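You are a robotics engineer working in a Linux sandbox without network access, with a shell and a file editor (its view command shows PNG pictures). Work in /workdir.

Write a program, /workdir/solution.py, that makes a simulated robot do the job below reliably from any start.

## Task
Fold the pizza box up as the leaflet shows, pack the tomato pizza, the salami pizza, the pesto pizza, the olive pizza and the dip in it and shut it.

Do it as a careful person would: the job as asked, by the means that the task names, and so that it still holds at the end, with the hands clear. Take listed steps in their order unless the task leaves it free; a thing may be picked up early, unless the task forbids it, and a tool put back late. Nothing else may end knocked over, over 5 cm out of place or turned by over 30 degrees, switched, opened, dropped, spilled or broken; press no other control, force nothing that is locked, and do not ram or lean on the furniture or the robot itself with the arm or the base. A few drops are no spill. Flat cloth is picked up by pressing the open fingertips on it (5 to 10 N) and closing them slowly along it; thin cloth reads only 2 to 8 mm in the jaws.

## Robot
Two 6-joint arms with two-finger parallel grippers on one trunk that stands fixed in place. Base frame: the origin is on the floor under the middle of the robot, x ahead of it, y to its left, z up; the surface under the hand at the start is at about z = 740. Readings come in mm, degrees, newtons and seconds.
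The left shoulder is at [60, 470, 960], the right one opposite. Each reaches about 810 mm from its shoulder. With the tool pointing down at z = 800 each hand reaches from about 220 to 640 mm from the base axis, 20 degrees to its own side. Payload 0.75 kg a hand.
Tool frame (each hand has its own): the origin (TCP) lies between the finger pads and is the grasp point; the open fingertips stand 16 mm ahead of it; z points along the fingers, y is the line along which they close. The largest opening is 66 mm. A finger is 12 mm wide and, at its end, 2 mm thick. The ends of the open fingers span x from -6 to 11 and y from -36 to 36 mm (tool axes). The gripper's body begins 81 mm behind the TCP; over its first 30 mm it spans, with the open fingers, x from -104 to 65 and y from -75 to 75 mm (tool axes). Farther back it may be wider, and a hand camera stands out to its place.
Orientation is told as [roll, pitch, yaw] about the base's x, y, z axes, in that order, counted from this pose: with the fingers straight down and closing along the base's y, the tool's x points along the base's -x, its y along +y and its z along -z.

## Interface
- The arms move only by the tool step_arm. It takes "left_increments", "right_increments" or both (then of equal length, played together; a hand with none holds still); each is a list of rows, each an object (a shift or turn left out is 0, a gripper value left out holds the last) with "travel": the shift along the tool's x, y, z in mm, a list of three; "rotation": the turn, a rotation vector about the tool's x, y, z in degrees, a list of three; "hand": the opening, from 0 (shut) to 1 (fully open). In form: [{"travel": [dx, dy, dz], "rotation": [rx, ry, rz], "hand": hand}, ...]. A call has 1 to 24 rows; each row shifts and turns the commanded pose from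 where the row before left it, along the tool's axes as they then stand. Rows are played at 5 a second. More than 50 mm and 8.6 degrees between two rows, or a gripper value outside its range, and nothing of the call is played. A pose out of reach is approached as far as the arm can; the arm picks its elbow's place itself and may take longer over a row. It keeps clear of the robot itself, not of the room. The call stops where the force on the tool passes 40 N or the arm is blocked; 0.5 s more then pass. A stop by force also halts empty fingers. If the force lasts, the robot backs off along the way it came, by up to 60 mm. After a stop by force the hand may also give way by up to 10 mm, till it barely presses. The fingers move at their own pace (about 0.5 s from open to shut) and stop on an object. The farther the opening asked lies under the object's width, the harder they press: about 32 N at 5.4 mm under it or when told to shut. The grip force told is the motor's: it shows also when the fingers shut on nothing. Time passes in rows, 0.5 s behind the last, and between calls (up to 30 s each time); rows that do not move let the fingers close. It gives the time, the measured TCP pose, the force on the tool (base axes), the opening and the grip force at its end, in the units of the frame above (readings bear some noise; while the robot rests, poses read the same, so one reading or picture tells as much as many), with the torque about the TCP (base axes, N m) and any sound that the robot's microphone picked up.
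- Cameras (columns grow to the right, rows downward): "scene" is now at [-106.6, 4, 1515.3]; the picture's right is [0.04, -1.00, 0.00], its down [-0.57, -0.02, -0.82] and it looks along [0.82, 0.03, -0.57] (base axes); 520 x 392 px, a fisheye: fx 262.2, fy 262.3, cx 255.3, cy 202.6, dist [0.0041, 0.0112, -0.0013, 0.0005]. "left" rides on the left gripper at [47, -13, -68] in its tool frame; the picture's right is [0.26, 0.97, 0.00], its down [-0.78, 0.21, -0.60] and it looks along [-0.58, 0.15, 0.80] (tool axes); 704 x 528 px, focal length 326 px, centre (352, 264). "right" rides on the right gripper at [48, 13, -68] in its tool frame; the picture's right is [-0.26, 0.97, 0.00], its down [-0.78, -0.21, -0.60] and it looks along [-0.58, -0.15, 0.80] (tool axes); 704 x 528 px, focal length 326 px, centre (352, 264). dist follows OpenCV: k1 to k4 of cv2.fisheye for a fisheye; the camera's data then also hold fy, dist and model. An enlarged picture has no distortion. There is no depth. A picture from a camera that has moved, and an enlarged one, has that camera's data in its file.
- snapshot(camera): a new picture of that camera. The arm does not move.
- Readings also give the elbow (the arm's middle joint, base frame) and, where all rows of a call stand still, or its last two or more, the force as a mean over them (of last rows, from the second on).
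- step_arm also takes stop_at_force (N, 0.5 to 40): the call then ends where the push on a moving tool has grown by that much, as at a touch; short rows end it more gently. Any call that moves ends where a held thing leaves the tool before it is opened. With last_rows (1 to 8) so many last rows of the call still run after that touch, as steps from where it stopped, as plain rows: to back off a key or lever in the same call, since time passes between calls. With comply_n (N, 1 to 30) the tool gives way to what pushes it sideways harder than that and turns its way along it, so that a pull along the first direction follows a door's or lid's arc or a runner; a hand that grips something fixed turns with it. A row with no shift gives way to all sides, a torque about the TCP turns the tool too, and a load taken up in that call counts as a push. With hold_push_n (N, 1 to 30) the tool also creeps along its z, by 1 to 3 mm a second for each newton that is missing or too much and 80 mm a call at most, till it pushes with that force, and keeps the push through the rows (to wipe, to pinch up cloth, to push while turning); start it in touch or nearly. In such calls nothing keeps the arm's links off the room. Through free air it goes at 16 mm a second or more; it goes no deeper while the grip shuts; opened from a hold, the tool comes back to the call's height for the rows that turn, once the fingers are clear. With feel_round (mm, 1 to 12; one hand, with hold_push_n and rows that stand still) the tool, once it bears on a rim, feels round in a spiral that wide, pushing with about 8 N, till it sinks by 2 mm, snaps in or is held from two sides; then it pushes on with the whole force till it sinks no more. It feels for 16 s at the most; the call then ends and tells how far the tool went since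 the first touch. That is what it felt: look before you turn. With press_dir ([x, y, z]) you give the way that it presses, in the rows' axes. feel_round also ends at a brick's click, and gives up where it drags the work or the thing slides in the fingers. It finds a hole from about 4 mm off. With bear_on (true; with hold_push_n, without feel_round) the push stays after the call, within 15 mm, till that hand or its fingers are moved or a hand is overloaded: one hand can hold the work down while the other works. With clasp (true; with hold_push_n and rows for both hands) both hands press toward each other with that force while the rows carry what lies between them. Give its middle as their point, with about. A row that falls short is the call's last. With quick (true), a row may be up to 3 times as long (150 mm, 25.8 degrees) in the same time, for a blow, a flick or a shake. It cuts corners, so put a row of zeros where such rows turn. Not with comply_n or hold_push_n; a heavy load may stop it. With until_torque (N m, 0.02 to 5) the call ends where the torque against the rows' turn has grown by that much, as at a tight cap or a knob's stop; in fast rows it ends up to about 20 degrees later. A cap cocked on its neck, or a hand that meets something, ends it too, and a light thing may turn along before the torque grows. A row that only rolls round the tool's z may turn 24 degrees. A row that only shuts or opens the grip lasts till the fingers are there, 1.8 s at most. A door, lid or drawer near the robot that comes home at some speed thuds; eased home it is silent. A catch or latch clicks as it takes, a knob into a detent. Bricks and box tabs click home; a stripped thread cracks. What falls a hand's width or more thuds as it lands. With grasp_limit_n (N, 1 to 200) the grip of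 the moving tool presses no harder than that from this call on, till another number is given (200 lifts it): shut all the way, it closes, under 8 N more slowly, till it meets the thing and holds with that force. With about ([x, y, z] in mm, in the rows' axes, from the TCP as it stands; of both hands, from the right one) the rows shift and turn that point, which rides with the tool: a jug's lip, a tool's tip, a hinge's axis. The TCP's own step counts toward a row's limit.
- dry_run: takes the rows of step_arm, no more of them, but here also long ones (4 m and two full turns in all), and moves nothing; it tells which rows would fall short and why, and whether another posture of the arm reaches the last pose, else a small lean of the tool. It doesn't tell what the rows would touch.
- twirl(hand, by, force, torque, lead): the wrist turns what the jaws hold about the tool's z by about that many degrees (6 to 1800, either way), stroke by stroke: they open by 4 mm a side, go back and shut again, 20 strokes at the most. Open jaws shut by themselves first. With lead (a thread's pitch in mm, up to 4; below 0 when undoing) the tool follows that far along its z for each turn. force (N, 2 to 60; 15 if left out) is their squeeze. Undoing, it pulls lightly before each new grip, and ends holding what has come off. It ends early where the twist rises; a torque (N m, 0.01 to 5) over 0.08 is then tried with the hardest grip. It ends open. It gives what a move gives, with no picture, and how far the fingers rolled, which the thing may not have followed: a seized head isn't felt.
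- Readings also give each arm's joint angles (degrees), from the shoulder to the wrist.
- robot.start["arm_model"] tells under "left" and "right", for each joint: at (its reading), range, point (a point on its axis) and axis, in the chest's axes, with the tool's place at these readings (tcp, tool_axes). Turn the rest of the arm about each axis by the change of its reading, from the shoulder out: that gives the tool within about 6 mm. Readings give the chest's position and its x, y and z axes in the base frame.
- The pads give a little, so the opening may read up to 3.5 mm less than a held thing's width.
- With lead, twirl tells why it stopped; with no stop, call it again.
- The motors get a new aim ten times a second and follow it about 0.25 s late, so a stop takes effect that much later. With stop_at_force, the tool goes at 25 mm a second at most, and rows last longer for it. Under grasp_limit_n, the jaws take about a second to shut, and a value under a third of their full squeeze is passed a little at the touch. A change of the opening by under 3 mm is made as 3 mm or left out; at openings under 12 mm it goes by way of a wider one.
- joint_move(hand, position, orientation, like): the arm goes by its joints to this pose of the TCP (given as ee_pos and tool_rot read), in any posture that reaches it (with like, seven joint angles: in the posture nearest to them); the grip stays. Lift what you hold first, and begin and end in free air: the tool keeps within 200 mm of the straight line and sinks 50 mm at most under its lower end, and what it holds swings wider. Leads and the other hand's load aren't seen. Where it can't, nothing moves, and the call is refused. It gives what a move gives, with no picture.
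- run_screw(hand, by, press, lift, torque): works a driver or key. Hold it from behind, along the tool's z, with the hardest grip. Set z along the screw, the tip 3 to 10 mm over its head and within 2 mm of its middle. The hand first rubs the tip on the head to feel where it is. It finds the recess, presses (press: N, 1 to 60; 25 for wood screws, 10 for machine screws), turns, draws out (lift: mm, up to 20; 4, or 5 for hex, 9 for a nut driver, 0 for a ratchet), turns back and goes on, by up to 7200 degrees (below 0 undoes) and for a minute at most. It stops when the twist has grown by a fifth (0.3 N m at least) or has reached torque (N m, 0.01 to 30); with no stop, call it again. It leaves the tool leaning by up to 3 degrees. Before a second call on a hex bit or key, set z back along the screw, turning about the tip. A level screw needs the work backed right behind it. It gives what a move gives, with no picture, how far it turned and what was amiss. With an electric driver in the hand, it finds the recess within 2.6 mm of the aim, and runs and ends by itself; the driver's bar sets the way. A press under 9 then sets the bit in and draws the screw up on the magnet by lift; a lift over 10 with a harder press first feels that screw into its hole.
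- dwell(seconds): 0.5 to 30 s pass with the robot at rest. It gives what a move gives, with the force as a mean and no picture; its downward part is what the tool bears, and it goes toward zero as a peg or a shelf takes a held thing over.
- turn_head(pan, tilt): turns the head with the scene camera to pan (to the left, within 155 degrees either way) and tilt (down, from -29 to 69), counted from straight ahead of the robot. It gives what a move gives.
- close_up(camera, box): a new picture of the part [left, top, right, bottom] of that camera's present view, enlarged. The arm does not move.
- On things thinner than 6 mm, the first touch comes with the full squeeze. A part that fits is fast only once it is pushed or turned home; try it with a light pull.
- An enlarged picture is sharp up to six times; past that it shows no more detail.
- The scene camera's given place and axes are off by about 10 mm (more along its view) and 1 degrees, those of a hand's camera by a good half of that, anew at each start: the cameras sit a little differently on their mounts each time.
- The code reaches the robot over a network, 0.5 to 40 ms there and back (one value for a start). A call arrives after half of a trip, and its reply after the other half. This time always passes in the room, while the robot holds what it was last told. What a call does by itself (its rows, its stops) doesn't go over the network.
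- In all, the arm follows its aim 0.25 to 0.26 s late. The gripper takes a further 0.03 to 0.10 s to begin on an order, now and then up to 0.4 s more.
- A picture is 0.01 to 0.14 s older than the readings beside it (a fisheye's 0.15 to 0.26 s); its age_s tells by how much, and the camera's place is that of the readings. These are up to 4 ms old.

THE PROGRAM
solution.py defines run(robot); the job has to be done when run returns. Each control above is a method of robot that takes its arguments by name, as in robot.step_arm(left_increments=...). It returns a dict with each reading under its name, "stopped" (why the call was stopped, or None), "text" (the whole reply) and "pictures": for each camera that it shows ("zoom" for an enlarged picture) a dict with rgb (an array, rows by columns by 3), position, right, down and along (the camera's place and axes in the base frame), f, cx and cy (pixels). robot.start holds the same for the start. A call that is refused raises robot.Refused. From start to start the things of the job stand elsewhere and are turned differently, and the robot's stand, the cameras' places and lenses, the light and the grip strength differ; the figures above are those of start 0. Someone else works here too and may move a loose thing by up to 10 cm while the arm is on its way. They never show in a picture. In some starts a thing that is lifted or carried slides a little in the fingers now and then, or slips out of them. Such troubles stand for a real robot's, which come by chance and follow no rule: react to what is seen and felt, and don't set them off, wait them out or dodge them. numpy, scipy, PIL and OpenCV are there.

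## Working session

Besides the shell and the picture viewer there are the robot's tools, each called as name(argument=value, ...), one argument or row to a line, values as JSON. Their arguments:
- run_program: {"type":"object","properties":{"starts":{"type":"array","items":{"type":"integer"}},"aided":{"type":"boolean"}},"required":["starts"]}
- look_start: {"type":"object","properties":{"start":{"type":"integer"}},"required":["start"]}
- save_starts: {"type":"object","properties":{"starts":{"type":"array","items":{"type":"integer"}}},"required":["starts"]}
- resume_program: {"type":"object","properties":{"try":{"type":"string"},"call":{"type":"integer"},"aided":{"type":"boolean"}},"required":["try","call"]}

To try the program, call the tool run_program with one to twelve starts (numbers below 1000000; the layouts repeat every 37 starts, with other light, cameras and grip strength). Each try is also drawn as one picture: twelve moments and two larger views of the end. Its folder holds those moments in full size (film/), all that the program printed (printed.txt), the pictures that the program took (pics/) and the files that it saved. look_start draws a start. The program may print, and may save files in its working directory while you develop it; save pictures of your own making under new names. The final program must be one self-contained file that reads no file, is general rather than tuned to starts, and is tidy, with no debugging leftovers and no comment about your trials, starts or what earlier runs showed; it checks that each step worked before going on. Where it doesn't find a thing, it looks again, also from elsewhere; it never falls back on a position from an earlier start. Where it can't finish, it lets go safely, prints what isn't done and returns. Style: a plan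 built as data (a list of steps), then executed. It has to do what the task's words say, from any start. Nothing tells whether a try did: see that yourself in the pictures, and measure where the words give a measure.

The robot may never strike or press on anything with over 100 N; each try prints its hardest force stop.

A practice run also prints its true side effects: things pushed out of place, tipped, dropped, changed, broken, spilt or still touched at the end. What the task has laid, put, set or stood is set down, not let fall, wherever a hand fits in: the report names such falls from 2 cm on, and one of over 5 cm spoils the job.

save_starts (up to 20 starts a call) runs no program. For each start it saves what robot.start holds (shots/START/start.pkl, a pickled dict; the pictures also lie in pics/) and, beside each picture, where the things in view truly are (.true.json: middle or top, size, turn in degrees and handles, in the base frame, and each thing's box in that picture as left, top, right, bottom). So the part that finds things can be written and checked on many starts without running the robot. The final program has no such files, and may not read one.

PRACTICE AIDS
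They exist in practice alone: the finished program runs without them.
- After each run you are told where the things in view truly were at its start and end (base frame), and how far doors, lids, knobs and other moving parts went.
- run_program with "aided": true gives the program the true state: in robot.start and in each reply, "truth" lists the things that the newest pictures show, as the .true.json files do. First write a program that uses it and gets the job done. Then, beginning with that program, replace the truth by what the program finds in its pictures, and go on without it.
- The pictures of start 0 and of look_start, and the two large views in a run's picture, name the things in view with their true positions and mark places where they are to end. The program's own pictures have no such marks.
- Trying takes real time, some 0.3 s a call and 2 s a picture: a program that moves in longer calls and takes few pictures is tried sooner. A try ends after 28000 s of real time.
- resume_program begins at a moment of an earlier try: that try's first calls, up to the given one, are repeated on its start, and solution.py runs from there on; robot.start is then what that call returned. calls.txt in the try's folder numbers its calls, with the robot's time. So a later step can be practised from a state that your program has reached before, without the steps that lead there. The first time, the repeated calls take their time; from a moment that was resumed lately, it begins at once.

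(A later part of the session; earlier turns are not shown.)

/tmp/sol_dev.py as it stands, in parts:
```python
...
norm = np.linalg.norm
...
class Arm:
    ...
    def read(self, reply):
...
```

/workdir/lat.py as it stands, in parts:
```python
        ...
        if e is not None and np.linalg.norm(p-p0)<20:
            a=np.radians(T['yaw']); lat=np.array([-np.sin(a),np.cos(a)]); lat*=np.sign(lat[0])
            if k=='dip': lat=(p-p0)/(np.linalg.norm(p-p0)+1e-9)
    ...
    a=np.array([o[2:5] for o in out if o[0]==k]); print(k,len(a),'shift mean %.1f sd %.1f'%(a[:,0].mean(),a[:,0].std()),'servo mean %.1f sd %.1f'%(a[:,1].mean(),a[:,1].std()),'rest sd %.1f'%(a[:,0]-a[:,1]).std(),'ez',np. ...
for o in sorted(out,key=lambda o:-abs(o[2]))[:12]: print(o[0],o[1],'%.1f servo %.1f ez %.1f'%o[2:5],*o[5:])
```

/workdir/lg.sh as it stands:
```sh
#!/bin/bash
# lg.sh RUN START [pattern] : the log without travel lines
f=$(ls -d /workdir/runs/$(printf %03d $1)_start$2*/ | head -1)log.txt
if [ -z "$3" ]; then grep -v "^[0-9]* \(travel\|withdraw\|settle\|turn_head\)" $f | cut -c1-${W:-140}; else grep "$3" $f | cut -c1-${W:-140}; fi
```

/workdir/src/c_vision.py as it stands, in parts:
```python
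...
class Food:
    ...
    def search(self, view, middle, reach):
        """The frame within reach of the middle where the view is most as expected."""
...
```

run_program(
  starts=[86,111,112,113,118],
  aided=true,
)

```text
start 86: the program ran to its end; ended at 752 s after 387 calls; force stops 0; side effects: none; picture: runs/119_start86/film.png
truly, at the start (base frame, mm): pizza box middle [314.0, -49.0, 741.0], turned 16.0 degrees; tomato pizza middle [555.0, -229.0, 759.0], turned 88.0 degrees; pizza box inside top [314.0, -47.0, 743.0], turned 16.0 degrees; salami pizza middle [563.0, -131.0, 759.0], turned 83.0 degrees; pesto pizza middle [571.0, -33.0, 759.0], turned 87.0 degrees; olive pizza middle [579.0, 64.0, 759.0], turned 82.0 degrees; dip middle [586.0, 155.0, 763.0], turned 85.0 degrees; pizza box wall top middle [353.0, -188.0, 741.0], turned to -0.0 degrees (shut 90.0, open 0.0); pizza box front wall middle [345.0, -161.0, 741.0], turned to -0.0 degrees (shut 90.0, open 0.0); pizza box inner wall middle [361.0, -215.0, 741.0], turned to 0.0 degrees (shut 90.0, open 0.0); pizza box right front ear middle [453.0, -132.0, 741.0], turned to -0.0 degrees (shut 90.0, open 0.0); pizza box left front ear middle [238.0, -192.0, 741.0], turned to -0.0 degrees (shut 90.0, open 0.0); pizza box right lid wing middle [350.0, 202.0, 741.0], turned to 0.0 degrees (shut 90.0, open 0.0); pizza box lid middle [253.0, 171.0, 741.0], turned to 0.0 degrees (shut 90.0, open 0.0); pizza box right back ear middle [390.0, 93.0, 741.0], turned to 0.0 degrees (shut 90.0, open 0.0); pizza box back wall middle [283.0, 64.0, 741.0], turned to -0.0 degrees (shut 90.0, open 0.0)
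truly, at the end (base frame, mm): pizza box middle [314.0, -48.0, 741.0], turned 16.0 degrees; tomato pizza middle [283.0, -104.0, 752.0], turned 106.0 degrees; pizza box inside top [314.0, -47.0, 743.0], turned 16.0 degrees; salami pizza middle [368.0, -80.0, 752.0], turned 105.0 degrees; pesto pizza middle [258.0, -11.0, 752.0], turned 106.0 degrees; olive pizza middle [341.0, 16.0, 752.0], turned 106.0 degrees; dip middle [458.0, -5.0, 760.0], turned 147.0 degrees; battery barrel middle [298.0, -397.0, 783.0], turned -90.0 degrees; slim battery middle [298.0, -449.0, 769.0], turned 180.0 degrees; slim battery middle [298.0, -489.0, 769.0], turned 180.0 degrees; cell holder middle [298.0, -437.0, 753.0], turned -90.0 degrees; microphone handle middle [418.0, -407.0, 792.0], turned -90.0 degrees; pizza box lid flap middle [224.0, 274.0, 741.0], turned to -0.0 degrees (shut 90.0, open 0.0); six-sided ring middle [448.0, -492.0, 744.0], turned -90.0 degrees; pizza box inner wall middle [361.0, -215.0, 741.0], turned to -0.0 degrees (shut 90.0, open 0.0); pizza box left front ear middle [238.0, -192.0, 742.0], turned to 0.0 degrees (shut 90.0, open 0.0)
truly, parts that move: pizza box wall top turns from 90 (shut) to 0 (open) degrees: -0 at the start, -0 to -0 on the way, -0 at the end; pizza box front wall turns from 90 (shut) to 0 (open) degrees: -0 at the start, -0 to -0 on the way, 0 at the end; pizza box inner wall turns from 90 (shut) to 0 (open) degrees: 0 at the start, 0 to 0 on the way, -0 at the end; pizza box right front ear turns from 90 (shut) to 0 (open) degrees: -0 at the start, -0 to -0 on the way, 0 at the end; pizza box left front ear turns from 90 (shut) to 0 (open) degrees: -0 at the start, -0 to -0 on the way, 0 at the end; pizza box right lid wing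 turns from 90 (shut) to 0 (open) degrees: 0 at the start, 0 to 0 on the way, 0 at the end; pizza box lid turns from 90 (shut) to 0 (open) degrees: 0 at the start, 0 to 0 on the way, -0 at the end; pizza box right back ear turns from 90 (shut) to 0 (open) degrees: 0 at the start, 0 to 0 on the way, 0 at the end
pack the dip: dropped on purpose
pack the dip: the dip is not where it was
pack the dip: the dip is not where it was
pack the dip: the dip is not where it was
pack the dip: the dip is not where it was
pack the dip: the dip is not where it was
pack the dip: the dip is not where it was
pack the dip: the dip is not where it was
pack the dip: the dip is not where it was
MB 168 calls 387 first not done: pack the dip

start 111: the program ran to its end; ended at 803 s after 433 calls; force stops 0; side effects: none; picture: runs/119_start111/film.png
truly, at the start (base frame, mm): pizza box middle [361.0, -110.0, 741.0], turned -4.0 degrees; tomato pizza middle [613.0, 162.0, 759.0], turned -91.0 degrees; pizza box inside top [361.0, -108.0, 743.0], turned -4.0 degrees; salami pizza middle [606.0, 64.0, 759.0], turned -96.0 degrees; pesto pizza middle [599.0, -34.0, 759.0], turned -92.0 degrees; olive pizza middle [592.0, -131.0, 759.0], turned -97.0 degrees; dip middle [586.0, -222.0, 763.0], turned -94.0 degrees; pizza box front wall middle [352.0, -226.0, 741.0], turned to -0.0 degrees (shut 90.0, open 0.0); pizza box wall top middle [350.0, -254.0, 741.0], turned to -0.0 degrees (shut 90.0, open 0.0); pizza box inner wall middle [348.0, -282.0, 741.0], turned to 0.0 degrees (shut 90.0, open 0.0); pizza box right front ear middle [463.0, -235.0, 741.0], turned to -0.0 degrees (shut 90.0, open 0.0); pizza box left front ear middle [241.0, -218.0, 741.0],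 turned to -0.0 degrees (shut 90.0, open 0.0); pizza box right side middle [472.0, -118.0, 741.0], turned to 0.0 degrees (shut 90.0, open 0.0); pizza box left side middle [250.0, -101.0, 741.0], turned to 0.0 degrees (shut 90.0, open 0.0); battery barrel middle [348.0, -447.0, 783.0], turned -90.0 degrees; pizza box left lid wing middle [277.0, 129.0, 741.0], turned to 0.0 degrees (shut 90.0, open 0.0)
truly, at the end (base frame, mm): pizza box middle [341.0, -42.0, 741.0], turned 3.0 degrees; tomato pizza middle [383.0, 11.0, 752.0], turned -87.0 degrees; pizza box inside top [341.0, -40.0, 743.0], turned 3.0 degrees; salami pizza middle [297.0, 10.0, 752.0], turned -87.0 degrees; pesto pizza middle [299.0, -88.0, 752.0], turned -87.0 degrees; olive pizza middle [385.0, -83.0, 752.0], turned -88.0 degrees; dip middle [498.0, -175.0, 760.0], turned -153.0 degrees; battery barrel middle [348.0, -447.0, 783.0], turned -90.0 degrees; slim battery middle [348.0, -499.0, 769.0], turned 180.0 degrees; cell holder middle [348.0, -487.0, 753.0], turned -90.0 degrees; slim battery middle [348.0, -539.0, 769.0], turned 180.0 degrees; pizza box lid flap middle [325.0, 293.0, 742.0], turned to 0.3 degrees (shut 90.0, open 0.0); microphone handle middle [468.0, -457.0, 792.0], turned -90.0 degrees; pizza box inner wall middle [350.0, -215.0, 742.0], turned to 0.1 degrees (shut 90.0, open 0.0); pizza box left lid wing middle [228.0, 184.0, 742.0], turned to 0.1 degrees (shut 90.0, open 0.0); pizza box lid middle [330.0, 186.0, 741.0], turned to -0.0 degrees (shut 90.0, open 0.0)
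truly, parts that move: pizza box front wall turns from 90 (shut) to 0 (open) degrees: -0 at the start, -0 to -0 on the way, 0 at the end; pizza box wall top turns from 90 (shut) to 0 (open) degrees: -0 at the start, -0.1 to -0 on the way, -0.1 at the end; pizza box inner wall turns from 90 (shut) to 0 (open) degrees: 0 at the start, 0 to 0.1 on the way, 0.1 at the end; pizza box right front ear turns from 90 (shut) to 0 (open) degrees: -0 at the start, -0 to -0 on the way, 0 at the end; pizza box left front ear turns from 90 (shut) to 0 (open) degrees: -0 at the start, -0 to -0 on the way, 0 at the end; pizza box right side turns from 90 (shut) to 0 (open) degrees: 0 at the start, 0 to 0 on the way, 0 at the end; pizza box left side turns from 90 (shut) to 0 (open) degrees: 0 at the start, 0 to 0 on the way, 0 at the end; pizza box left lid wing turns from 90 (shut) to 0 (open) degrees: 0 at the start, 0 to 0.1 on the way, 0.1 at the end
pack the dip: dropped on purpose
pack the dip: the dip is not where it was
pack the dip: the dip is not where it was
pack the dip: the dip is not where it was
pack the dip: the dip is not where it was
pack the dip: the dip is not where it was
pack the dip: the dip is not where it was
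pack the dip: the dip is not where it was
pack the dip: the dip is not where it was
MB 165 calls 433 first not done: pack the dip

start 112: the program ran to its end; ended at 550 s after 340 calls; force stops 0; side effects: none; picture: runs/119_start112/film.png
truly, at the start (base frame, mm): pizza box middle [339.0, -141.0, 741.0], turned 2.0 degrees; tomato pizza middle [591.0, 45.0, 759.0], turned -85.0 degrees; pizza box inside top [339.0, -139.0, 743.0], turned 2.0 degrees; salami pizza middle [594.0, -53.0, 759.0], turned -90.0 degrees; pesto pizza middle [597.0, -151.0, 759.0], turned -86.0 degrees; olive pizza middle [599.0, -249.0, 759.0], turned -91.0 degrees; dip middle [601.0, -340.0, 763.0], turned -88.0 degrees; pizza box lid middle [331.0, 87.0, 741.0], turned to 0.0 degrees (shut 90.0, open 0.0); pizza box back wall middle [335.0, -24.0, 741.0], turned to -0.0 degrees (shut 90.0, open 0.0); pizza box right lid wing middle [433.0, 94.0, 741.0], turned to 0.0 degrees (shut 90.0, open 0.0); pizza box right back ear middle [446.0, -21.0, 741.0], turned to 0.0 degrees (shut 90.0, open 0.0); pizza box left lid wing middle [230.0, 87.0, 741.0], turned to 0.0 degrees (shut 90.0, open 0.0); pizza box left back ear middle [224.0, -29.0, 741.0], turned to 0.0 degrees (shut 90.0, open 0.0); pizza box lid flap middle [328.0, 194.0, 741.0], turned to 0.0 degrees (shut 90.0, open 0.0); pizza box inner wall middle [345.0, -314.0, 741.0], turned to 0.0 degrees (shut 90.0, open 0.0); pizza box wall top middle [344.0, -286.0, 741.0], turned to -0.0 degrees (shut 90.0, open 0.0)
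truly, at the end (base frame, mm): pizza box middle [345.0, -47.0, 741.0], turned 4.0 degrees; tomato pizza middle [385.0, 10.0, 752.0], turned -86.0 degrees; pizza box inside top [345.0, -45.0, 743.0], turned 4.0 degrees; salami pizza middle [304.0, -96.0, 752.0], turned -87.0 degrees; pesto pizza middle [394.0, -90.0, 752.0], turned -86.0 degrees; olive pizza middle [298.0, -1.0, 752.0], turned -87.0 degrees; dip middle [337.0, -49.0, 765.0], turned 35.0 degrees; battery barrel middle [348.0, -547.0, 783.0], turned -90.0 degrees; pizza box lid flap middle [321.0, 288.0, 742.0], turned to 0.0 degrees (shut 90.0, open 0.0); slim battery middle [348.0, -599.0, 769.0], turned -180.0 degrees; cell holder middle [348.0, -587.0, 753.0], turned -90.0 degrees; microphone handle middle [468.0, -557.0, 792.0], turned -90.0 degrees; pizza box inner wall middle [358.0, -219.0, 742.0], turned to -0.0 degrees (shut 90.0, open 0.0); slim battery middle [348.0, -639.0, 769.0], turned -180.0 degrees; pizza box left lid wing middle [228.0, 177.0, 742.0], turned to 0.1 degrees (shut 90.0, open 0.0); pizza box lid middle [329.0, 181.0, 741.0], turned to -0.0 degrees (shut 90.0, open 0.0)
truly, parts that move: pizza box lid turns from 90 (shut) to 0 (open) degrees: 0 at the start, 0 to 0 on the way, -0 at the end; pizza box back wall turns from 90 (shut) to 0 (open) degrees: -0 at the start, -0.1 to -0 on the way, 0 at the end; pizza box right lid wing turns from 90 (shut) to 0 (open) degrees: 0 at the start, 0 to 0.1 on the way, 0.1 at the end; pizza box right back ear turns from 90 (shut) to 0 (open) degrees: 0 at the start, 0 to 0 on the way, 0 at the end; pizza box left lid wing turns from 90 (shut) to 0 (open) degrees: 0 at the start, 0 to 0.1 on the way, 0.1 at the end; pizza box left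 back ear turns from 90 (shut) to 0 (open) degrees: 0 at the start, 0 to 0 on the way, 0 at the end; pizza box lid flap turns from 90 (shut) to 0 (open) degrees: 0 at the start, 0 to 0 on the way, 0 at the end; pizza box inner wall turns from 90 (shut) to 0 (open) degrees: 0 at the start, 0 to 0 on the way, -0 at the end
pack the dip: dropped on purpose
pack the dip: dropped on purpose
MB 165 calls 340 first not done: None

start 113: the program ran to its end; ended at 648 s after 357 calls; force stops 0; side effects: none; picture: runs/119_start113/film.png
truly, at the start (base frame, mm): pizza box middle [271.0, 4.0, 741.0], turned 1.0 degrees; tomato pizza middle [528.0, 186.0, 759.0], turned -87.0 degrees; pizza box inside top [271.0, 5.0, 743.0], turned 1.0 degrees; salami pizza middle [528.0, 88.0, 759.0], turned -92.0 degrees; pesto pizza middle [527.0, -10.0, 759.0], turned -88.0 degrees; olive pizza middle [527.0, -108.0, 759.0], turned -93.0 degrees; dip middle [527.0, -199.0, 763.0], turned -90.0 degrees; pizza box right lid wing middle [368.0, 237.0, 741.0], turned to 0.0 degrees (shut 90.0, open 0.0); pizza box right back ear middle [380.0, 122.0, 741.0], turned to 0.0 degrees (shut 90.0, open 0.0); pizza box lid middle [266.0, 232.0, 741.0], turned to 0.0 degrees (shut 90.0, open 0.0); pizza box back wall middle [268.0, 120.0, 741.0], turned to -0.0 degrees (shut 90.0, open 0.0); pizza box front wall middle [273.0, -113.0, 741.0], turned to -0.0 degrees (shut 90.0, open 0.0); pizza box wall top middle [273.0, -141.0, 741.0], turned to -0.0 degrees (shut 90.0, open 0.0); pizza box inner wall middle [274.0, -169.0, 741.0], turned to 0.0 degrees (shut 90.0, open 0.0); pizza box lid flap middle [264.0, 339.0, 741.0], turned to 0.0 degrees (shut 90.0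, open 0.0); pizza box right side middle [382.0, 6.0, 741.0], turned to 0.0 degrees (shut 90.0, open 0.0)
truly, at the end (base frame, mm): pizza box middle [332.0, -32.0, 741.0], turned 3.0 degrees; tomato pizza middle [374.0, 21.0, 752.0], turned -87.0 degrees; pizza box inside top [331.0, -30.0, 743.0], turned 3.0 degrees; salami pizza middle [284.0, 19.0, 752.0], turned -87.0 degrees; pesto pizza middle [289.0, -79.0, 752.0], turned -87.0 degrees; olive pizza middle [380.0, -74.0, 752.0], turned -87.0 degrees; dip middle [451.0, -187.0, 761.0], turned -72.0 degrees; battery barrel middle [298.0, -397.0, 783.0], turned -90.0 degrees; slim battery middle [298.0, -449.0, 769.0], turned 180.0 degrees; slim battery middle [298.0, -489.0, 769.0], turned 180.0 degrees; cell holder middle [298.0, -437.0, 753.0], turned -90.0 degrees; microphone handle middle [418.0, -407.0, 792.0], turned -90.0 degrees; pizza box lid flap middle [313.0, 303.0, 742.0], turned to 0.0 degrees (shut 90.0, open 0.0); pizza box left lid wing middle [217.0, 194.0, 742.0], turned to 0.1 degrees (shut 90.0, open 0.0); pizza box lid middle [319.0, 196.0, 741.0], turned to -0.0 degrees (shut 90.0, open 0.0); six-sided ring middle [448.0, -492.0, 744.0], turned -90.0 degrees
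truly, parts that move: pizza box right lid wing turns from 90 (shut) to 0 (open) degrees: 0 at the start, 0 to 0.1 on the way, 0.1 at the end; pizza box right back ear turns from 90 (shut) to 0 (open) degrees: 0 at the start, 0 to 0 on the way, 0 at the end; pizza box lid turns from 90 (shut) to 0 (open) degrees: 0 at the start, 0 to 0 on the way, -0 at the end; pizza box back wall turns from 90 (shut) to 0 (open) degrees: -0 at the start, -0 to -0 on the way, 0 at the end; pizza box front wall turns from 90 (shut) to 0 (open) degrees: -0 at the start, -0 to -0 on the way, 0 at the end; pizza box wall top turns from 90 (shut) to 0 (open) degrees: -0 at the start, -0.1 to -0 on the way, -0.1 at the end; pizza box inner wall turns from 90 (shut) to 0 (open) degrees: 0 at the start, 0 to 0.1 on the way, 0.1 at the end; pizza box lid flap turns from 90 (shut) to 0 (open) degrees: 0 at the start, 0 to 0 on the way, 0 at the end
pack the dip: dropped on purpose
pack the dip: the dip is not where it was
pack the dip: the dip is not where it was
pack the dip: the dip is not where it was
pack the dip: the dip is not where it was
pack the dip: the dip is not where it was
pack the dip: the dip is not where it was
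pack the dip: the dip is not where it was
pack the dip: the dip is not where it was
MB 166 calls 357 first not done: pack the dip

start 118: the program ran to its end; ended at 472 s after 290 calls; force stops 0; side effects: none; picture: runs/119_start118/film.png
truly, at the start (base frame, mm): pizza box middle [296.0, -101.0, 741.0], turned 14.0 degrees; tomato pizza middle [525.0, 266.0, 759.0], turned -84.0 degrees; pizza box inside top [296.0, -100.0, 743.0], turned 14.0 degrees; salami pizza middle [530.0, 168.0, 759.0], turned -89.0 degrees; pesto pizza middle [535.0, 70.0, 759.0], turned -85.0 degrees; olive pizza middle [540.0, -28.0, 759.0], turned -90.0 degrees; dip middle [544.0, -118.0, 763.0], turned -87.0 degrees; pizza box right lid wing middle [339.0, 148.0, 741.0], turned to 0.0 degrees (shut 90.0, open 0.0); pizza box right back ear middle [376.0, 38.0, 741.0], turned to 0.0 degrees (shut 90.0, open 0.0); pizza box lid middle [241.0, 120.0, 741.0], turned to 0.0 degrees (shut 90.0, open 0.0); pizza box lid flap middle [215.0, 224.0, 741.0], turned to 0.0 degrees (shut 90.0, open 0.0); serving board middle [542.0, 77.0, 745.0], turned -87.0 degrees; pizza box front wall middle [325.0, -215.0, 741.0], turned to -0.0 degrees (shut 90.0, open 0.0); pizza box back wall middle [268.0, 12.0, 741.0], turned to -0.0 degrees (shut 90.0, open 0.0); pizza box wall top middle [332.0, -242.0, 741.0], turned to -0.0 degrees (shut 90.0, open 0.0); pizza box right side middle [405.0, -74.0, 741.0], turned to 0.0 degrees (shut 90.0, open 0.0)
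truly, at the end (base frame, mm): pizza box middle [332.0, -43.0, 741.0], turned 4.0 degrees; tomato pizza middle [372.0, 11.0, 752.0], turned -85.0 degrees; pizza box inside top [332.0, -42.0, 743.0], turned 4.0 degrees; salami pizza middle [284.0, 4.0, 752.0], turned -85.0 degrees; pesto pizza middle [380.0, -82.0, 752.0], turned -85.0 degrees; olive pizza middle [291.0, -90.0, 752.0], turned -85.0 degrees; dip middle [330.0, -39.0, 756.0], turned -19.0 degrees; battery barrel middle [298.0, -447.0, 783.0], turned -90.0 degrees; pizza box inner wall middle [345.0, -216.0, 742.0], turned to 0.0 degrees (shut 90.0, open 0.0); microphone handle middle [418.0, -457.0, 792.0], turned -90.0 degrees; pizza box wall top middle [343.0, -188.0, 742.0], turned to -0.0 degrees (shut 90.0, open 0.0); pizza box front wall middle [341.0, -160.0, 742.0], turned to 0.0 degrees (shut 90.0, open 0.0); slim battery middle [298.0, -499.0, 769.0], turned 180.0 degrees; cell holder middle [298.0, -487.0, 753.0], turned -90.0 degrees; pizza box left front ear middle [230.0, -169.0, 742.0], turned to 0.0 degrees (shut 90.0, open 0.0); pizza box lid flap middle [306.0, 291.0, 742.0], turned to 0.1 degrees (shut 90.0, open 0.0)
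truly, parts that move: pizza box right lid wing turns from 90 (shut) to 0 (open) degrees: 0 at the start, 0 to 0.1 on the way, 0.1 at the end; pizza box right back ear turns from 90 (shut) to 0 (open) degrees: 0 at the start, 0 to 0 on the way, 0 at the end; pizza box lid turns from 90 (shut) to 0 (open) degrees: 0 at the start, 0 to 0 on the way, -0 at the end; pizza box lid flap turns from 90 (shut) to 0 (open) degrees: 0 at the start, 0 to 0.1 on the way, 0.1 at the end; pizza box front wall turns from 90 (shut) to 0 (open) degrees: -0 at the start, -0 to -0 on the way, 0 at the end; pizza box back wall turns from 90 (shut) to 0 (open) degrees: -0 at the start, -0 to -0 on the way, 0 at the end; pizza box wall top turns from 90 (shut) to 0 (open) degrees: -0 at the start, -0.1 to -0 on the way, -0 at the end; pizza box right side turns from 90 (shut) to 0 (open) degrees: 0 at the start, 0 to 0 on the way, 0 at the end
pack the dip: dropped on purpose
pack the dip: dropped on purpose
MB 167 calls 290 first not done: None
```

```bash
cd /workdir; grep -h HOVER runs/119_*/log.txt | cut -d' ' -f3- | sed 's/skew //; s/tip //; s/  */ /g' | cut -c1-100; python3 lat.py 119 | head -8; for s in 86 111 113; do echo == $s; grep "STAND\|stand_up.* dip" runs/119_start$s/log.txt | sed 's/F\[[^]]*\]//' | cut -c1-100 | head -5; done; W=130 ./lg.sh 119 112 . | tail -22
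```

```text
tom l face 1 lean 15 0.0 -4.0 like 0.88 first [-0.1 2.3 0.1] moved [0.3 0. 0. ]
sal l face 1 lean 39 15.0 -4.0 like 0.89 first [-1.6 0.8 -1.6] moved [1. 0.7 0.9]
sal l face 1 lean 22 0.0 -0.0 like 0.90 first [-0.1 1.6 -1.4] moved [0.5 0.3 1. ]
pes r face -1 lean 39 -10.0 4.0 like 0.86 first [ 0.3 -1.4 2. ] moved [-1. 0.2 -1.1]
pes r face 1 lean 28 -0.0 0.0 like 0.86 first [-0.3 -1.9 1.2] moved [-0.3 0.5 -0.7]
oli r face 1 lean 15 -0.0 0.0 like 0.91 first [-1.6 -1.5 3.2] moved [ 0.5 -0.2 -1.9]
dip r face 1 lean 15 0.0 -0.0 like 0.94 first [-0.4 0.4 -0.2] moved [-0.1 -0.7 -0.5]
tom l face 1 lean 39 0.0 -4.0 like 0.88 first [-1.2 1.3 -0.1] moved [0.7 0.2 0.1]
sal r face 1 lean 28 -10.0 4.0 like 0.90 first [ 0.7 -2.4 -0.4] moved [0.2 0.1 0.1]
sal r face 1 lean 22 -0.0 0.0 like 0.88 first [ 0.9 -2. -1.2] moved [0.1 0. 0.9]
pes r face 1 lean 15 -0.0 0.0 like 0.86 first [-0.2 -1.5 1.4] moved [ 0. -0.1 -0.6]
oli r face -1 lean 15 -0.0 0.0 like 0.94 first [-0.4 -2.3 2.5] moved [-1. 0.1 -1.7]
dip r face 1 lean 15 0.0 -0.0 like 0.94 first [0.5 2. 0.9] moved [ 0.5 -0.7 -1.4]
dip r face 1 lean 15 -0.0 0.0 like 0.93 first [ 0.5 -1. -2.3] moved [-0.2 -0.4 1. ]
dip r face 1 lean 15 -0.0 0.0 like 0.88 first [ 1.5 2.7 -5.3] moved [ 0.7 -1.4 2.3]
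tom l face 1 lean 15 0.0 -0.0 like 0.88 first [ 0.1 1.4 -0.3] moved [-0.3 -1. 0.1]
sal l face 1 lean 15 0.0 -0.0 like 0.90 first [-0.6 1.5 -1.8] moved [0.4 0.3 1.1]
pes r face 1 lean 28 -0.0 0.0 like 0.87 first [ 0.5 -0. 2.2] moved [-1. 0.7 -1.6]
oli r face 1 lean 15 -0.0 0.0 like 0.92 first [-0.8 -0.4 2.7] moved [-0.1 -0. -1.9]
dip r face 1 lean 15 -0.0 0.0 like 0.94 first [ 0.3 0.2 -0.4] moved [-1.1 0.2 -0.9]
tom l face 1 lean 15 0.0 -0.0 like 0.88 first [ 2. 3.7 -0.5] moved [0.1 0.2 0. ]
sal l face 1 lean 15 0.0 -0.0 like 0.89 first [ 2.6 3.7 -2.3] moved [-0.1 0.5 1.7]
pes l face 1 lean 15 0.0 -0.0 like 0.85 first [3.3 1.7 0.3] moved [ 0. 0.1 -0.2]
oli r face 1 lean 28 -0.0 0.0 like 0.85 first [-2.6 -2.1 3.3] moved [-0.3 0.4 -2.5]
dip r face 1 lean 15 -0.0 0.0 like 0.93 first [-1.5 0.4 -0.2] moved [-0.4 -0.2 -0.6]
dip r face 1 lean 15 0.0 -0.0 like 0.94 first [-1.2 -1.7 -0.1] moved [-0.7 -0.1 -0.5]
dip r face 1 lean 15 0.0 -0.0 like 0.94 first [-1.5 -1.7 -0.2] moved [-0.4 -0.3 -0.2]
tom r face -1 lean 15 -0.0 0.0 like 0.89 first [ 0.7 -1. -0.1] moved [-0.2 0.2 0.2]
sal r face 1 lean 15 -0.0 0.0 like 0.88 first [ 1.8 0.1 -2.4] moved [0.2 0.1 1.5]
pes r face 1 lean 39 -0.0 0.0 like 0.87 first [ 4.2 -0.5 2.5] moved [-1.3 0.3 -2.5]
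oli l face -1 lean 28 10.0 -7.0 like 0.90 first [-3.4 -3.4 0.5] moved [-0.4 -0.7 -0.3]
oli l face -1 lean 22 0.0 -0.0 like 0.92 first [-4.9 -2.3 -0.3] moved [0.7 0.1 0.9]
dip l face 1 lean 15 -0.0 0.0 like 0.93 first [-1.2 2.1 0.3] moved [-0.5 0.2 -0.8]
tom 5 shift mean -0.2 sd 1.1 servo mean 0.1 sd 0.8 rest sd 0.9 ez [-1.2  0.3  2. ]
sal 7 shift mean -0.4 sd 1.5 servo mean 0.2 sd 0.9 rest sd 1.3 ez [-0.8  0.6  2.4]
pes 6 shift mean -0.0 sd 1.2 servo mean -0.2 sd 1.0 rest sd 1.1 ez [-2.3  0.4  4. ]
oli 6 shift mean -0.4 sd 2.4 servo mean 0.1 sd 0.7 rest sd 1.8 ez [-2.  -0.8  2.6]
dip 8 shift mean 0.7 sd 0.8 servo mean 0.2 sd 0.3 rest sd 0.6 ez [-2.4 -0.7  0.5]
oli l 4.0 servo 1.3 ez 3.0 119_start86 157 [579.  64.]
oli r -3.1 servo -0.9 ez -2.1 119_start111 234 [ 593. -132.]
oli r -3.0 servo -0.4 ez -1.6 119_start118 171 [540. -28.]
== 86
239 STAND left [501.1  33.9 740. ] -152 ([502.0, 41.0, 760.0], 128.0, 78)
242 stand_up l:e[-1.5 -0.5 -0.1]  w0.0 g22.6 dip479,19,760,152,78 
244 STAND left [478.6  12.8 740. ] -129 ([479.0, 19.0, 760.0], 152.0, 78)
247 stand_up l:e[-0.5 -1.2  1.9]  w0.0 g22.7 dip458,-5,760,147,78 
== 111
296 STAND right [ 517.1 -196.3  740. ] 151 ([519.0, -197.0, 761.0], -120.0, 78)
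299 stand_up r:e[-0.7 -0.8 -0.8]  w0.0 g25.3 dip498,-175,760,-153,78 
== 113
316 pack r:e[2.6 1.4 3.1] F[-0. -1.  1.] w44.2 g5.9 dip574,-399,758,-25,18 
318 carry r:e[ 1.1  0.3 -2.9] F[-1. -0. -3.] w44.1 g5.5 dip573,-401,802,-26,17 
319 travel r:e[-8.7 -7.1 -2.3] F[-3. -5. -0.] w44.1 g5.3 dip337,-53,832,59,18 
320 LOOK [340.6 -46.7 740. ] 3.9 d[-4.4  0.3] -0.1 m287/0 rms0.27
321 HELD r face1 lean15 dx-0.4 dz0.9 
322 carry r:e[-8.4 -6.5 -0.7] F[0. 1. 0.] w44.1 g5.8 dip337,-52,774,59,18 
323 settle r:e[-8.5 -6.6 -1.7] F[-1. -2.  1.] w44.1 g5.5 dip336,-52,773,59,18 
324 settle r:e[-8.4 -6.4 -1.7] F[-1. -2.  2.] w44.1 g5.6  
325 settle r:e[-8.3 -6.4 -1.7] F[-0. -2.  0.] w44.1 g5.3  
326 carry r:e[-7.6 -5.6  0.3] F[-1. -1.  3.] w41.7 g3.0 sal304,-96,752,-87,0 dip337,-49,765,35,39 
327 let_go r:e[-8.  -6.5 -1.7] F[1. 2. 0.] w52.6 g0.1  
328 let_go r:e[-9.  -5.9  0.6] F[ 1.  1. -1.] w52.6 g0.1  
329 travel r:e[ -0.7 125.5 -35.5] F[ 3.  1. -1.] w52.6 g0.0  
330 travel r:e[-1.  -5.8  0.3] F[ 3.  2. -0.] w52.6 g0.1  
331 withdraw r:e[-1.6 -6.8  0.2] F[ 2.  1. -1.] w65.7 g0.0  
334 LOOK [341.  -46.7 740. ] 4.0 d[-4.   0.3] -0.0 m1081/0 rms0.33
336 travel l:e[ 0.4 -0.1 -0.1] F[ 3. -1.  0.] w65.7 g0.1  
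337 withdraw l:e[ 0.3 -0.  -0.2] F[ 3. -0.  1.] w65.7 g0.0  
338 travel r:e[ 1.6 -7.7  0.5] F[3. 1. 0.] w65.7 g0.0  
339 withdraw r:e[ 1.5 -7.8  0.4] F[2. 1. 1.] w65.7 g0.1  
340 ==== RESULT 292 pack the dip ok t908
340 END box345,-47,741,4,0
```

```bash
cd /workdir; W=150 ./lg.sh 119 112 . | sed -n '/^265 /,/^316 /p' | grep -v " l:e" | head -40; grep -n "def margin" -B2 -A14 src/a_geometry.py
```

```text
266 travel r:e[-0.4  0.  -2.8] F[-4. -1.  0.] w66.0 g0.2  
268 travel r:e[-0.4  1.3 -3.1] F[-3. -1.  0.] w66.0 g0.0  
269 descend r:e[-0.7  0.6 -1.5] F[-3. -2.  1.] w66.0 g0.0  
270 HOVER dip r face 1 lean 15 skew -0.0 tip 0.0 like 0.93 first [ 0.5 -1.  -2.3] moved [-0.2 -0.4  1. ]
271 descend r:e[-0.3  1.4 -1.9] F[ 1. -0.  2.] w66.0 g0.0  
272 descend r:e[-0.9  0.7 -2.2] F[-0.  0.  1.] w66.0 g0.0  
273 settle r:e[ 1.1  1.8 -0.2] F[ 4.  2. -2.] w66.0 g0.1  
274 settle r:e[ 0.1  0.5 -0.4] F[ 2. -0. -2.] w66.0 g0.0  
275 pack r:e[-0.2  1.8  0.1] F[-2. -0.  0.] w50.1 g0.0  
276 pack r:e[0.1 2.  0.4] F[-2. -1. -1.] w41.9 g2.2 dip501,-229,754,-124,0 
277 carry r:e[-0.   1.1 -1.1] F[-0. -0. -3.] w41.9 g2.1 dip501,-230,782,-124,0 
278 carry r:e[-0.2  0.3 -2.8] F[-3. -4.  2.] w41.9 g2.6 dip599,-337,782,-143,62 
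279 carry r:e[ 2.2  0.5 -1.9] F[-1. -1.  4.] w65.5 g0.0 dip731,-434,761,-37,78 
280 back_out r:e[ 1.5  0.5 -1. ] F[-1. -1. -2.] w65.8 g0.1 dip547,-392,761,-90,78 
281 travel r:e[120.8   2.9 -33. ] F[ 4.  3. -1.] w65.8 g0.0 dip551,-379,760,-21,78 
282 travel r:e[ 2.7  1.8 -0.3] F[4. 1. 1.] w65.8 g0.1  
283 withdraw r:e[2.3 1.5 0. ] F[3. 1. 0.] w65.8 g0.1  
286 LOOK [340.9 -46.6 740. ] 4.0 d[-4.1  0.4] 0.0 m1063/0 rms0.33
290 travel r:e[ 2.   1.4 -0.1] F[2. 1. 1.] w65.8 g0.0  
291 withdraw r:e[ 1.7  1.3 -0.1] F[ 3.  0. -0.] w65.8 g0.0  
292 ==== RESULT 263 pack the dip  t768
292 ==== ATTEMPT pack the dip box345,-47,741,4,0
295 travel r:e[-124.8   -0.9   57.7] F[-3.  0.  1.] w65.8 g0.0  
296 travel r:e[ 0.   0.9 -2.4] F[-2. -1.  0.] w65.8 g0.1  
297 STAND right [ 546.5 -379.7  740. ] -21 ([551.0, -379.0, 760.0], -21.0, 78)
298 travel r:e[-6.8 -4.9 38.3] F[-2. -0.  0.] w0.0 g26.1  
299 travel r:e[ 1.   0.6 -1.3] F[1. 1. 1.] w0.0 g25.0  
300 stand_up r:e[ 0.7  1.9 -1.8] F[ 1. -0.  1.] w0.0 g25.8  
301 settle r:e[ 0.3  1.7 -1.4] F[ 3.  1. -3.] w0.0 g25.5  
302 settle r:e[ 0.2  1.5 -0.8] F[ 2.  0. -2.] w0.0 g25.5  
303 stand_up r:e[1.5 0.4 0.5] F[ 3.  1. -2.] w0.0 g25.9 dip574,-401,758,-26,17 
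304 travel r:e[ -1.2   7.1 -18.8] F[-4. -0.  1.] w65.8 g0.0  
305 travel r:e[-0.3  0.1 -3.6] F[-4. -0. -0.] w65.8 g0.0  
307 travel r:e[ 1.7  0.3 -0.1] F[ 4.  1. -1.] w65.8 g0.1  
308 descend r:e[-0.9  0.8 -2.6] F[-4. -1.  0.] w65.8 g0.0  
309 HOVER dip r face 1 lean 15 skew -0.0 tip 0.0 like 0.88 first [ 1.5  2.7 -5.3] moved [ 0.7 -1.4  2.3]
310 descend r:e[ 0.6  0.5 -1.6] F[1. 0. 1.] w65.8 g0.0  
311 descend r:e[1.6 0.5 2.8] F[-3. -0.  8.] w65.8 g0.0 dip575,-401,758,-26,17 
312 settle r:e[1.6 0.6 2.7] F[-4. -2.  8.] w65.8 g0.0  
313 settle r:e[2.2 0.4 2.9] F[-1.  0.  7.] w65.8 g0.1  
202-
203-
204:def margin(hand, poses):
205-    """How many degrees the arm keeps from its limits and its singular postures along these poses."""
206-    qs = [inverse(hand, T) for T in poses]
207-    if any(q is None for q in qs):
208-        return -99.0
209-    qs = np.array(qs)
210-    if len(qs) > 1 and abs(np.diff(qs, axis=0)).max() > 90:
211-        return -50.0
212-    return min((qs - LIMITS[:, 0]).min(), (LIMITS[:, 1] - qs).min(), qs[:, 2].min() - 25, qs[:, 4].min() - 8)
```

```bash
cd /workdir; W=150 ./lg.sh 119 112 . | sed -n '/^313 /,/^322 /p'; sed -n 318,322p runs/119_start112/calls.txt; python3 - <<'E'
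import glob,re,numpy as np
# persistent free-air errors after a travel
for d in sorted(glob.glob('/workdir/runs/11[3-9]_start*')):
    bad=[l for l in open(d+'/log.txt') if ' withdraw ' in l and np.linalg.norm(np.array(re.search(r'e\[(.*?)\]',l).group(1).split(),float))>6]
    if bad: print(d[-14:],len(bad),bad[0][:70].strip())
E
```

```text
313 settle r:e[2.2 0.4 2.9] F[-1.  0.  7.] w65.8 g0.1  
314 settle r:e[2.4 0.5 2.7] F[-1. -1. 10.] w65.8 g0.0  
315 pack r:e[2.3 1.5 3.1] F[-0. -1.  1.] w44.5 g6.2 dip574,-399,758,-26,18 
316 pack r:e[2.6 1.4 3.1] F[-0. -1.  1.] w44.2 g5.9 dip574,-399,758,-25,18 
318 carry r:e[ 1.1  0.3 -2.9] F[-1. -0. -3.] w44.1 g5.5 dip573,-401,802,-26,17 
319 travel r:e[-8.7 -7.1 -2.3] F[-3. -5. -0.] w44.1 g5.3 dip337,-53,832,59,18 
320 LOOK [340.6 -46.7 740. ] 3.9 d[-4.4  0.3] -0.1 m287/0 rms0.27
321 HELD r face1 lean15 dx-0.4 dz0.9 
322 carry r:e[-8.4 -6.5 -0.7] F[0. 1. 0.] w44.1 g5.8 dip337,-52,774,59,18 
318 514.9 s step_arm
319 518.5 s step_arm
320 518.5 s close_up
321 518.7 s snapshot
322 521.2 s step_arm
ns/114_start79 1 900 withdraw r:e[-3.3  3.8  3.9] F[2. 2. 0.] w65.8 g0.1
ns/116_start38 10 472 withdraw l:e[ 1.8  3.5 -6.4] F[ 3. -2. -0.] w65.9 g0.0
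s/118_start115 2 181 withdraw r:e[-1.1 -0.7 -5.9] F[-3. -2. -0.] w65.9 g0.1
s/119_start112 2 331 withdraw r:e[-1.6 -6.8  0.2] F[ 2.  1. -1.] w65.7 g0.0
s/119_start113 5 324 withdraw r:e[-0.3  0.2  6.7] F[ 2.  2. -0.] w65.9 g0.0
```

```bash
cd /workdir; grep " withdraw r" runs/118_start115/log.txt | cut -c1-50 | tr '\n' '|'; echo; grep " withdraw r" runs/119_start113/log.txt | cut -c1-36 | tr '\n' '|'; echo;  grep " withdraw l" runs/116_start38/log.txt | cut -c1-36 | tr '\n' '|'; echo; sed -n '/^def steps_between/,/^def /p;/^def between/,/^def /p' src/a_geometry.py; grep -n "LIMITS" src/a_geometry.py | head -3
```

```text
8 withdraw r:e[-0.8 -1.5  0.8] F[3. 1. 0.] w66.0 g|57 withdraw r:e[-0.5 -0.8 -0.3] F[2. 1. 1.] w66.0 |64 withdraw r:e[-0.2 -0.3 -0.1] F[-2. -2. -0.] w66|78 withdraw r:e[-0.2 -1.1  1.3] F[2. 1. 0.] w65.9 |102 withdraw r:e[ 1.1  0.5 -0.7] F[2. 2. 0.] w65.9|105 withdraw r:e[ 0.2  0.2 -1.7] F[-1. -2.  0.] w6|121 withdraw r:e[ 0.9 -0.4 -1.4] F[3. 1. 1.] w65.9|124 withdraw r:e[-0.5 -0.1 -2.3] F[-3. -1. -0.] w6|140 withdraw r:e[ 0.8 -0.2 -2.2] F[2. 0. 1.] w65.9|143 withdraw r:e[-0.5 -0.5 -2.7] F[-2. -2.  0.] w6|159 withdraw r:e[ 0.5 -0.2 -3.1] F[2. 1. 0.] w65.9|162 withdraw r:e[-1.6  0.3 -4.1] F[-2. -1. -0.] w6|178 withdraw r:e[ 0.6 -0.9 -4.3] F[2. 1. 0.] w65.9|181 withdraw r:e[-1.1 -0.7 -5.9] F[-3. -2. -0.] w6|197 withdraw r:e[-0.8 -0.  -4.4] F[3. 1. 1.] w65.9|200 withdraw r:e[-2.  -0.4 -6.8] F[-2. -2.  1.] w6|216 withdraw r:e[-0.   0.9 -5.3] F[ 2.  1. -0.] w6|
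8 withdraw r:e[-1.9  1.2 -1.8] F[3. |58 withdraw r:e[ 0.8 -0.2  1.8] F[ 1|65 withdraw r:e[ 1.9 -0.   0.2] F[-1|78 withdraw r:e[ 1.3 -2.9  2.3] F[2.|168 withdraw r:e[-0.7 -1.6  1.5] F[ |197 withdraw r:e[ 0.6 -0.7 -0. ] F[ |218 withdraw r:e[-1.6  0.6 -5.3] F[ |220 withdraw r:e[ 0.5 -0.1 -0.2] F[-|228 withdraw r:e[ 1.4 -1.   0.3] F[2|236 withdraw r:e[-0.1  0.3  2. ] F[ |244 withdraw r:e[-0.5 -1.   1. ] F[ |252 withdraw r:e[ 1.  -1.   1.3] F[ |260 withdraw r:e[-0.4 -1.9  1.7] F[2|268 withdraw r:e[-0.6 -0.6  3.4] F[ |276 withdraw r:e[0.5 0.9 4.2] F[1. 1|284 withdraw r:e[ 0.1 -0.2  4.3] F[ |292 withdraw r:e[-0.3 -0.7  4. ] F[2|300 withdraw r:e[-0.4  0.8  4. ] F[ |308 withdraw r:e[ 0.2 -0.4  5.4] F[ |316 withdraw r:e[-0.5 -0.4  5.6] F[ |324 withdraw r:e[-0.3  0.2  6.7] F[ |332 withdraw r:e[-1.9 -1.   6. ] F[ |340 withdraw r:e[-1.3 -0.3  6.8] F[2|348 withdraw r:e[-0.6  0.3  7.4] F[ |356 withdraw r:e[0.  0.1 7.1] F[ 2. |
6 withdraw l:e[-0.5  0.9  1.2] F[ 2.|34 withdraw l:e[-2.   1.1  2. ] F[ 3|63 withdraw l:e[-0.5 -0.   1. ] F[-3|77 withdraw l:e[-1.3 -0.8  0.3] F[ 1|88 withdraw l:e[-0.6 -0.8 -0.9] F[ 3|117 withdraw l:e[-0.9 -1.1  0.9] F[ |219 withdraw l:e[ 1.5 -0.8  1.2] F[ |224 withdraw l:e[-0.8 -0.5 -0.5] F[-|245 withdraw l:e[-0.5 -1.4 -0.2] F[ |250 withdraw l:e[-1.8 -2.3 -0.9] F[-|272 withdraw l:e[ 1.6  0.1 -0.7] F[ |288 withdraw l:e[ 0.5 -0.6 -1.1] F[ |292 withdraw l:e[ 0.7 -2.   2.9] F[ |294 withdraw l:e[-1.5 -1.2 -1.2] F[-|302 withdraw l:e[ 1.  -0.1 -0.2] F[ |318 withdraw l:e[ 0.3 -2.  -0.4] F[ |322 withdraw l:e[2.1 1.2 0.7] F[ 2. |324 withdraw l:e[-1.9 -0.8 -1.3] F[-|332 withdraw l:e[ 0.5 -0.  -0.2] F[ |348 withdraw l:e[-0.2  0.3 -1. ] F[ |352 withdraw l:e[-1.  -1.  -1.2] F[ |354 withdraw l:e[-1.   0.4 -2.7] F[-|362 withdraw l:e[-2.2  1.6 -2.2] F[ |378 withdraw l:e[-4.2  2.2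 -2.4] F[ |382 withdraw l:e[-1.2  3.3 -2.6] F[ |384 withdraw l:e[-0.2 -0.3 -2.5] F[-|392 withdraw l:e[-1.1  3.8 -2.5] F[ |408 withdraw l:e[-4.3 -1.  -2.3] F[ |412 withdraw l:e[-3.7  2.9 -2.3] F[ |414 withdraw l:e[-1.6  0.2 -4.5] F[-|422 withdraw l:e[-0.6  3.1 -4.8] F[ |438 withdraw l:e[-4.   1.9 -3.5] F[ |442 withdraw l:e[ 1.4  2.4 -4.6] F[ |444 withdraw l:e[-2.6  0.3 -3.8] F[-|452 withdraw l:e[-1.3  3.2 -4.1] F[ |468 withdraw l:e[-2.6  3.  -3. ] F[ |472 withdraw l:e[ 1.8  3.5 -6.4] F[ |474 withdraw l:e[-1.8  3.6 -4.8] F[-|482 withdraw l:e[-1.   4.  -3.9] F[ |498 withdraw l:e[-2.6  2.7 -5.9] F[ |502 withdraw l:e[ 1.2  1.8 -3.6] F[ |504 withdraw l:e[-2.7  2.1 -6.7] F[-|512 withdraw l:e[-2.1  3.9 -5.7] F[ |528 withdraw l:e[-1.9  3.6 -7. ] F[ |532 withdraw l:e[-2.4  3.4 -5.2] F[ |534 withdraw l:e[-2.1  3.2 -6.2] F[-|542 withdraw l:e[-0.7  2.8 -6.7] F[ |558 withdraw l:e[-1.1  5.3 -5. ] F[ |562 withdraw l:e[-2.   3.6 -3.7] F[ |
def between(A, B, t):
    return pose(A[:3, :3] @ rotation(t * rotation_vector(A[:3, :3].T @ B[:3, :3])), A[:3, 3] + t * (B[:3, 3] - A[:3, 3]))


def outside(*sides):
def steps_between(A, B, mm, degrees):
    return int(max(norm(B[:3, 3] - A[:3, 3]) / mm, norm(rotation_vector(A[:3, :3].T @ B[:3, :3])) / degrees)) + 1


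# ---------------------------------------------------------------------------- the arms

SIDE = {'left': -1, 'right': 1}
OTHER = {'left': 'right', 'right': 'left'}
DOWN = np.diag([-1.0, 1.0, -1.0])
TIP = np.array([2.5, 0.0, 16.5])
LIMITS = np.array([[-175, 175], [-104, 70], [2, 178], [-175, 175], [-105, 126], [-175, 175]])


class Trouble(Exception):
    """Something did not go as planned; the step is taken up again from what the cameras then show."""


def tool_at(R, point, tip=TIP):
143:LIMITS = np.array([[-175, 175], [-104, 70], [2, 178], [-175, 175], [-105, 126], [-175, 175]])
212:    return min((qs - LIMITS[:, 0]).min(), (LIMITS[:, 1] - qs).min(), qs[:, 2].min() - 25, qs[:, 4].min() - 8)
```

```bash
cd /workdir; python3 - <<'E'
import glob,re,numpy as np
T=[];W=[]
for d in sorted(glob.glob('/workdir/runs/11[34]_start*')):
    L=open(d+'/log.txt').read().split('\n')
    for l,m in zip(L,L[1:]):
        w=l.split()
        if len(w)>2 and w[1] in('travel','withdraw'):
            e=np.linalg.norm(np.array(re.search(r'e\[(.*?)\]',l).group(1).split(),float))
            if w[1]=='withdraw': W.append(e)
            elif not(m.split()[1:2]==['travel'] and m.split()[2][0]==w[2][0] and int(m.split()[0])==int(w[0])+1): T.append((e,d[-11:],l[:90]))
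e=np.array([t[0] for t in T]); print(len(e),np.percentile(e,[50,90,97,99,99.8]).round(1),len(W),np.percentile(W,[50,75,90,97,99]).round(1))
for t in sorted(T)[::-1][:14]: print(t[1],t[2])
E
python3 - <<'E'
import sys,re; sys.argv=['x','113','114','115','116','119']
s=open('/workdir/lat.py').read().replace("lat*=np.sign(lat[0])","pass").split("for o in sorted")[0]
import os; os.chdir('/workdir'); exec(s)
E
```

```text
3521 [1.7 3.3 4.3 5.1 6.6] 1881 [1.7 2.3 3.1 4.  4.6]
114_start86 982 travel l:e[212.9  84.6  23.3] F[ 2. -2.  0.] w24.8 g0.1 dip570,62,763,88,0 stopped in 
113_start54 912 travel l:e[ 2.2 -2.8 25.8] F[ 2. -2.  1.] w65.9 g0.1  
113_start54 910 travel l:e[ 1.6 -2.  24.3] F[ 2. -1.  1.] w65.9 g0.1  
113_start37 1123 travel l:e[-0.3  6.2  3.4] F[-3.  3. -1.] w66.0 g0.0  
114_start38 606 travel l:e[-0.1  1.5 -6.9] F[-3.  4.  2.] w0.0 g26.0 wt=60 iw=119 fs=88 
113_start46 604 travel l:e[-0.6  2.4 -6.2] F[-3.  3.  2.] w0.0 g25.1 wt=60 iw=120 fs=88 
114_start79 899 travel r:e[-2.5  4.6  4. ] F[ 3.  2. -0.] w20.0 g0.1 bw=36 
113_start37 371 travel r:e[-3.1 -4.9 -3.1] F[-1. -3. -0.] w65.6 g0.0  
114_start77 546 travel l:e[-1.6  2.5 -5.7] F[-2.  4.  2.] w0.0 g20.5 wt=60 iw=119 fs=88 
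113_start37 1059 travel l:e[ 4.7  3.3 -2.1] F[-3.  3. -2.] w66.0 g0.1  
114_start86 42 travel r:e[-1.5 -4.1 -4. ] F[-1. -5.  1.] w66.0 g0.0  
114_start79 41 travel r:e[ 0.3 -5.7 -0.8] F[-1. -4.  0.] w66.0 g0.2  
113_start38 645 travel l:e[-1.1  2.  -5.2] F[-2.  3.  2.] w0.0 g22.7 iw=61 fs=90 
114_start37 410 travel r:e[-4.7  0.1 -3.1] F[ 4.  2. -1.] w65.6 g0.1  
tom 41 shift mean -0.6 sd 1.1 servo mean -0.1 sd 0.7 rest sd 1.2 ez [-2.1  0.   4.5]
sal 54 shift mean -0.4 sd 1.6 servo mean 0.0 sd 0.9 rest sd 1.5 ez [-2.4  0.7  3.9]
pes 50 shift mean 0.4 sd 1.4 servo mean 0.0 sd 1.1 rest sd 1.3 ez [-2.8  0.2  6.8]
oli 45 shift mean -1.6 sd 2.2 servo mean -0.3 sd 1.1 rest sd 1.6 ez [-3.1  0.5  7.7]
dip 57 shift mean 0.9 sd 0.7 servo mean 0.3 sd 0.6 rest sd 0.8 ez [-3.6 -1.1  2. ]
```

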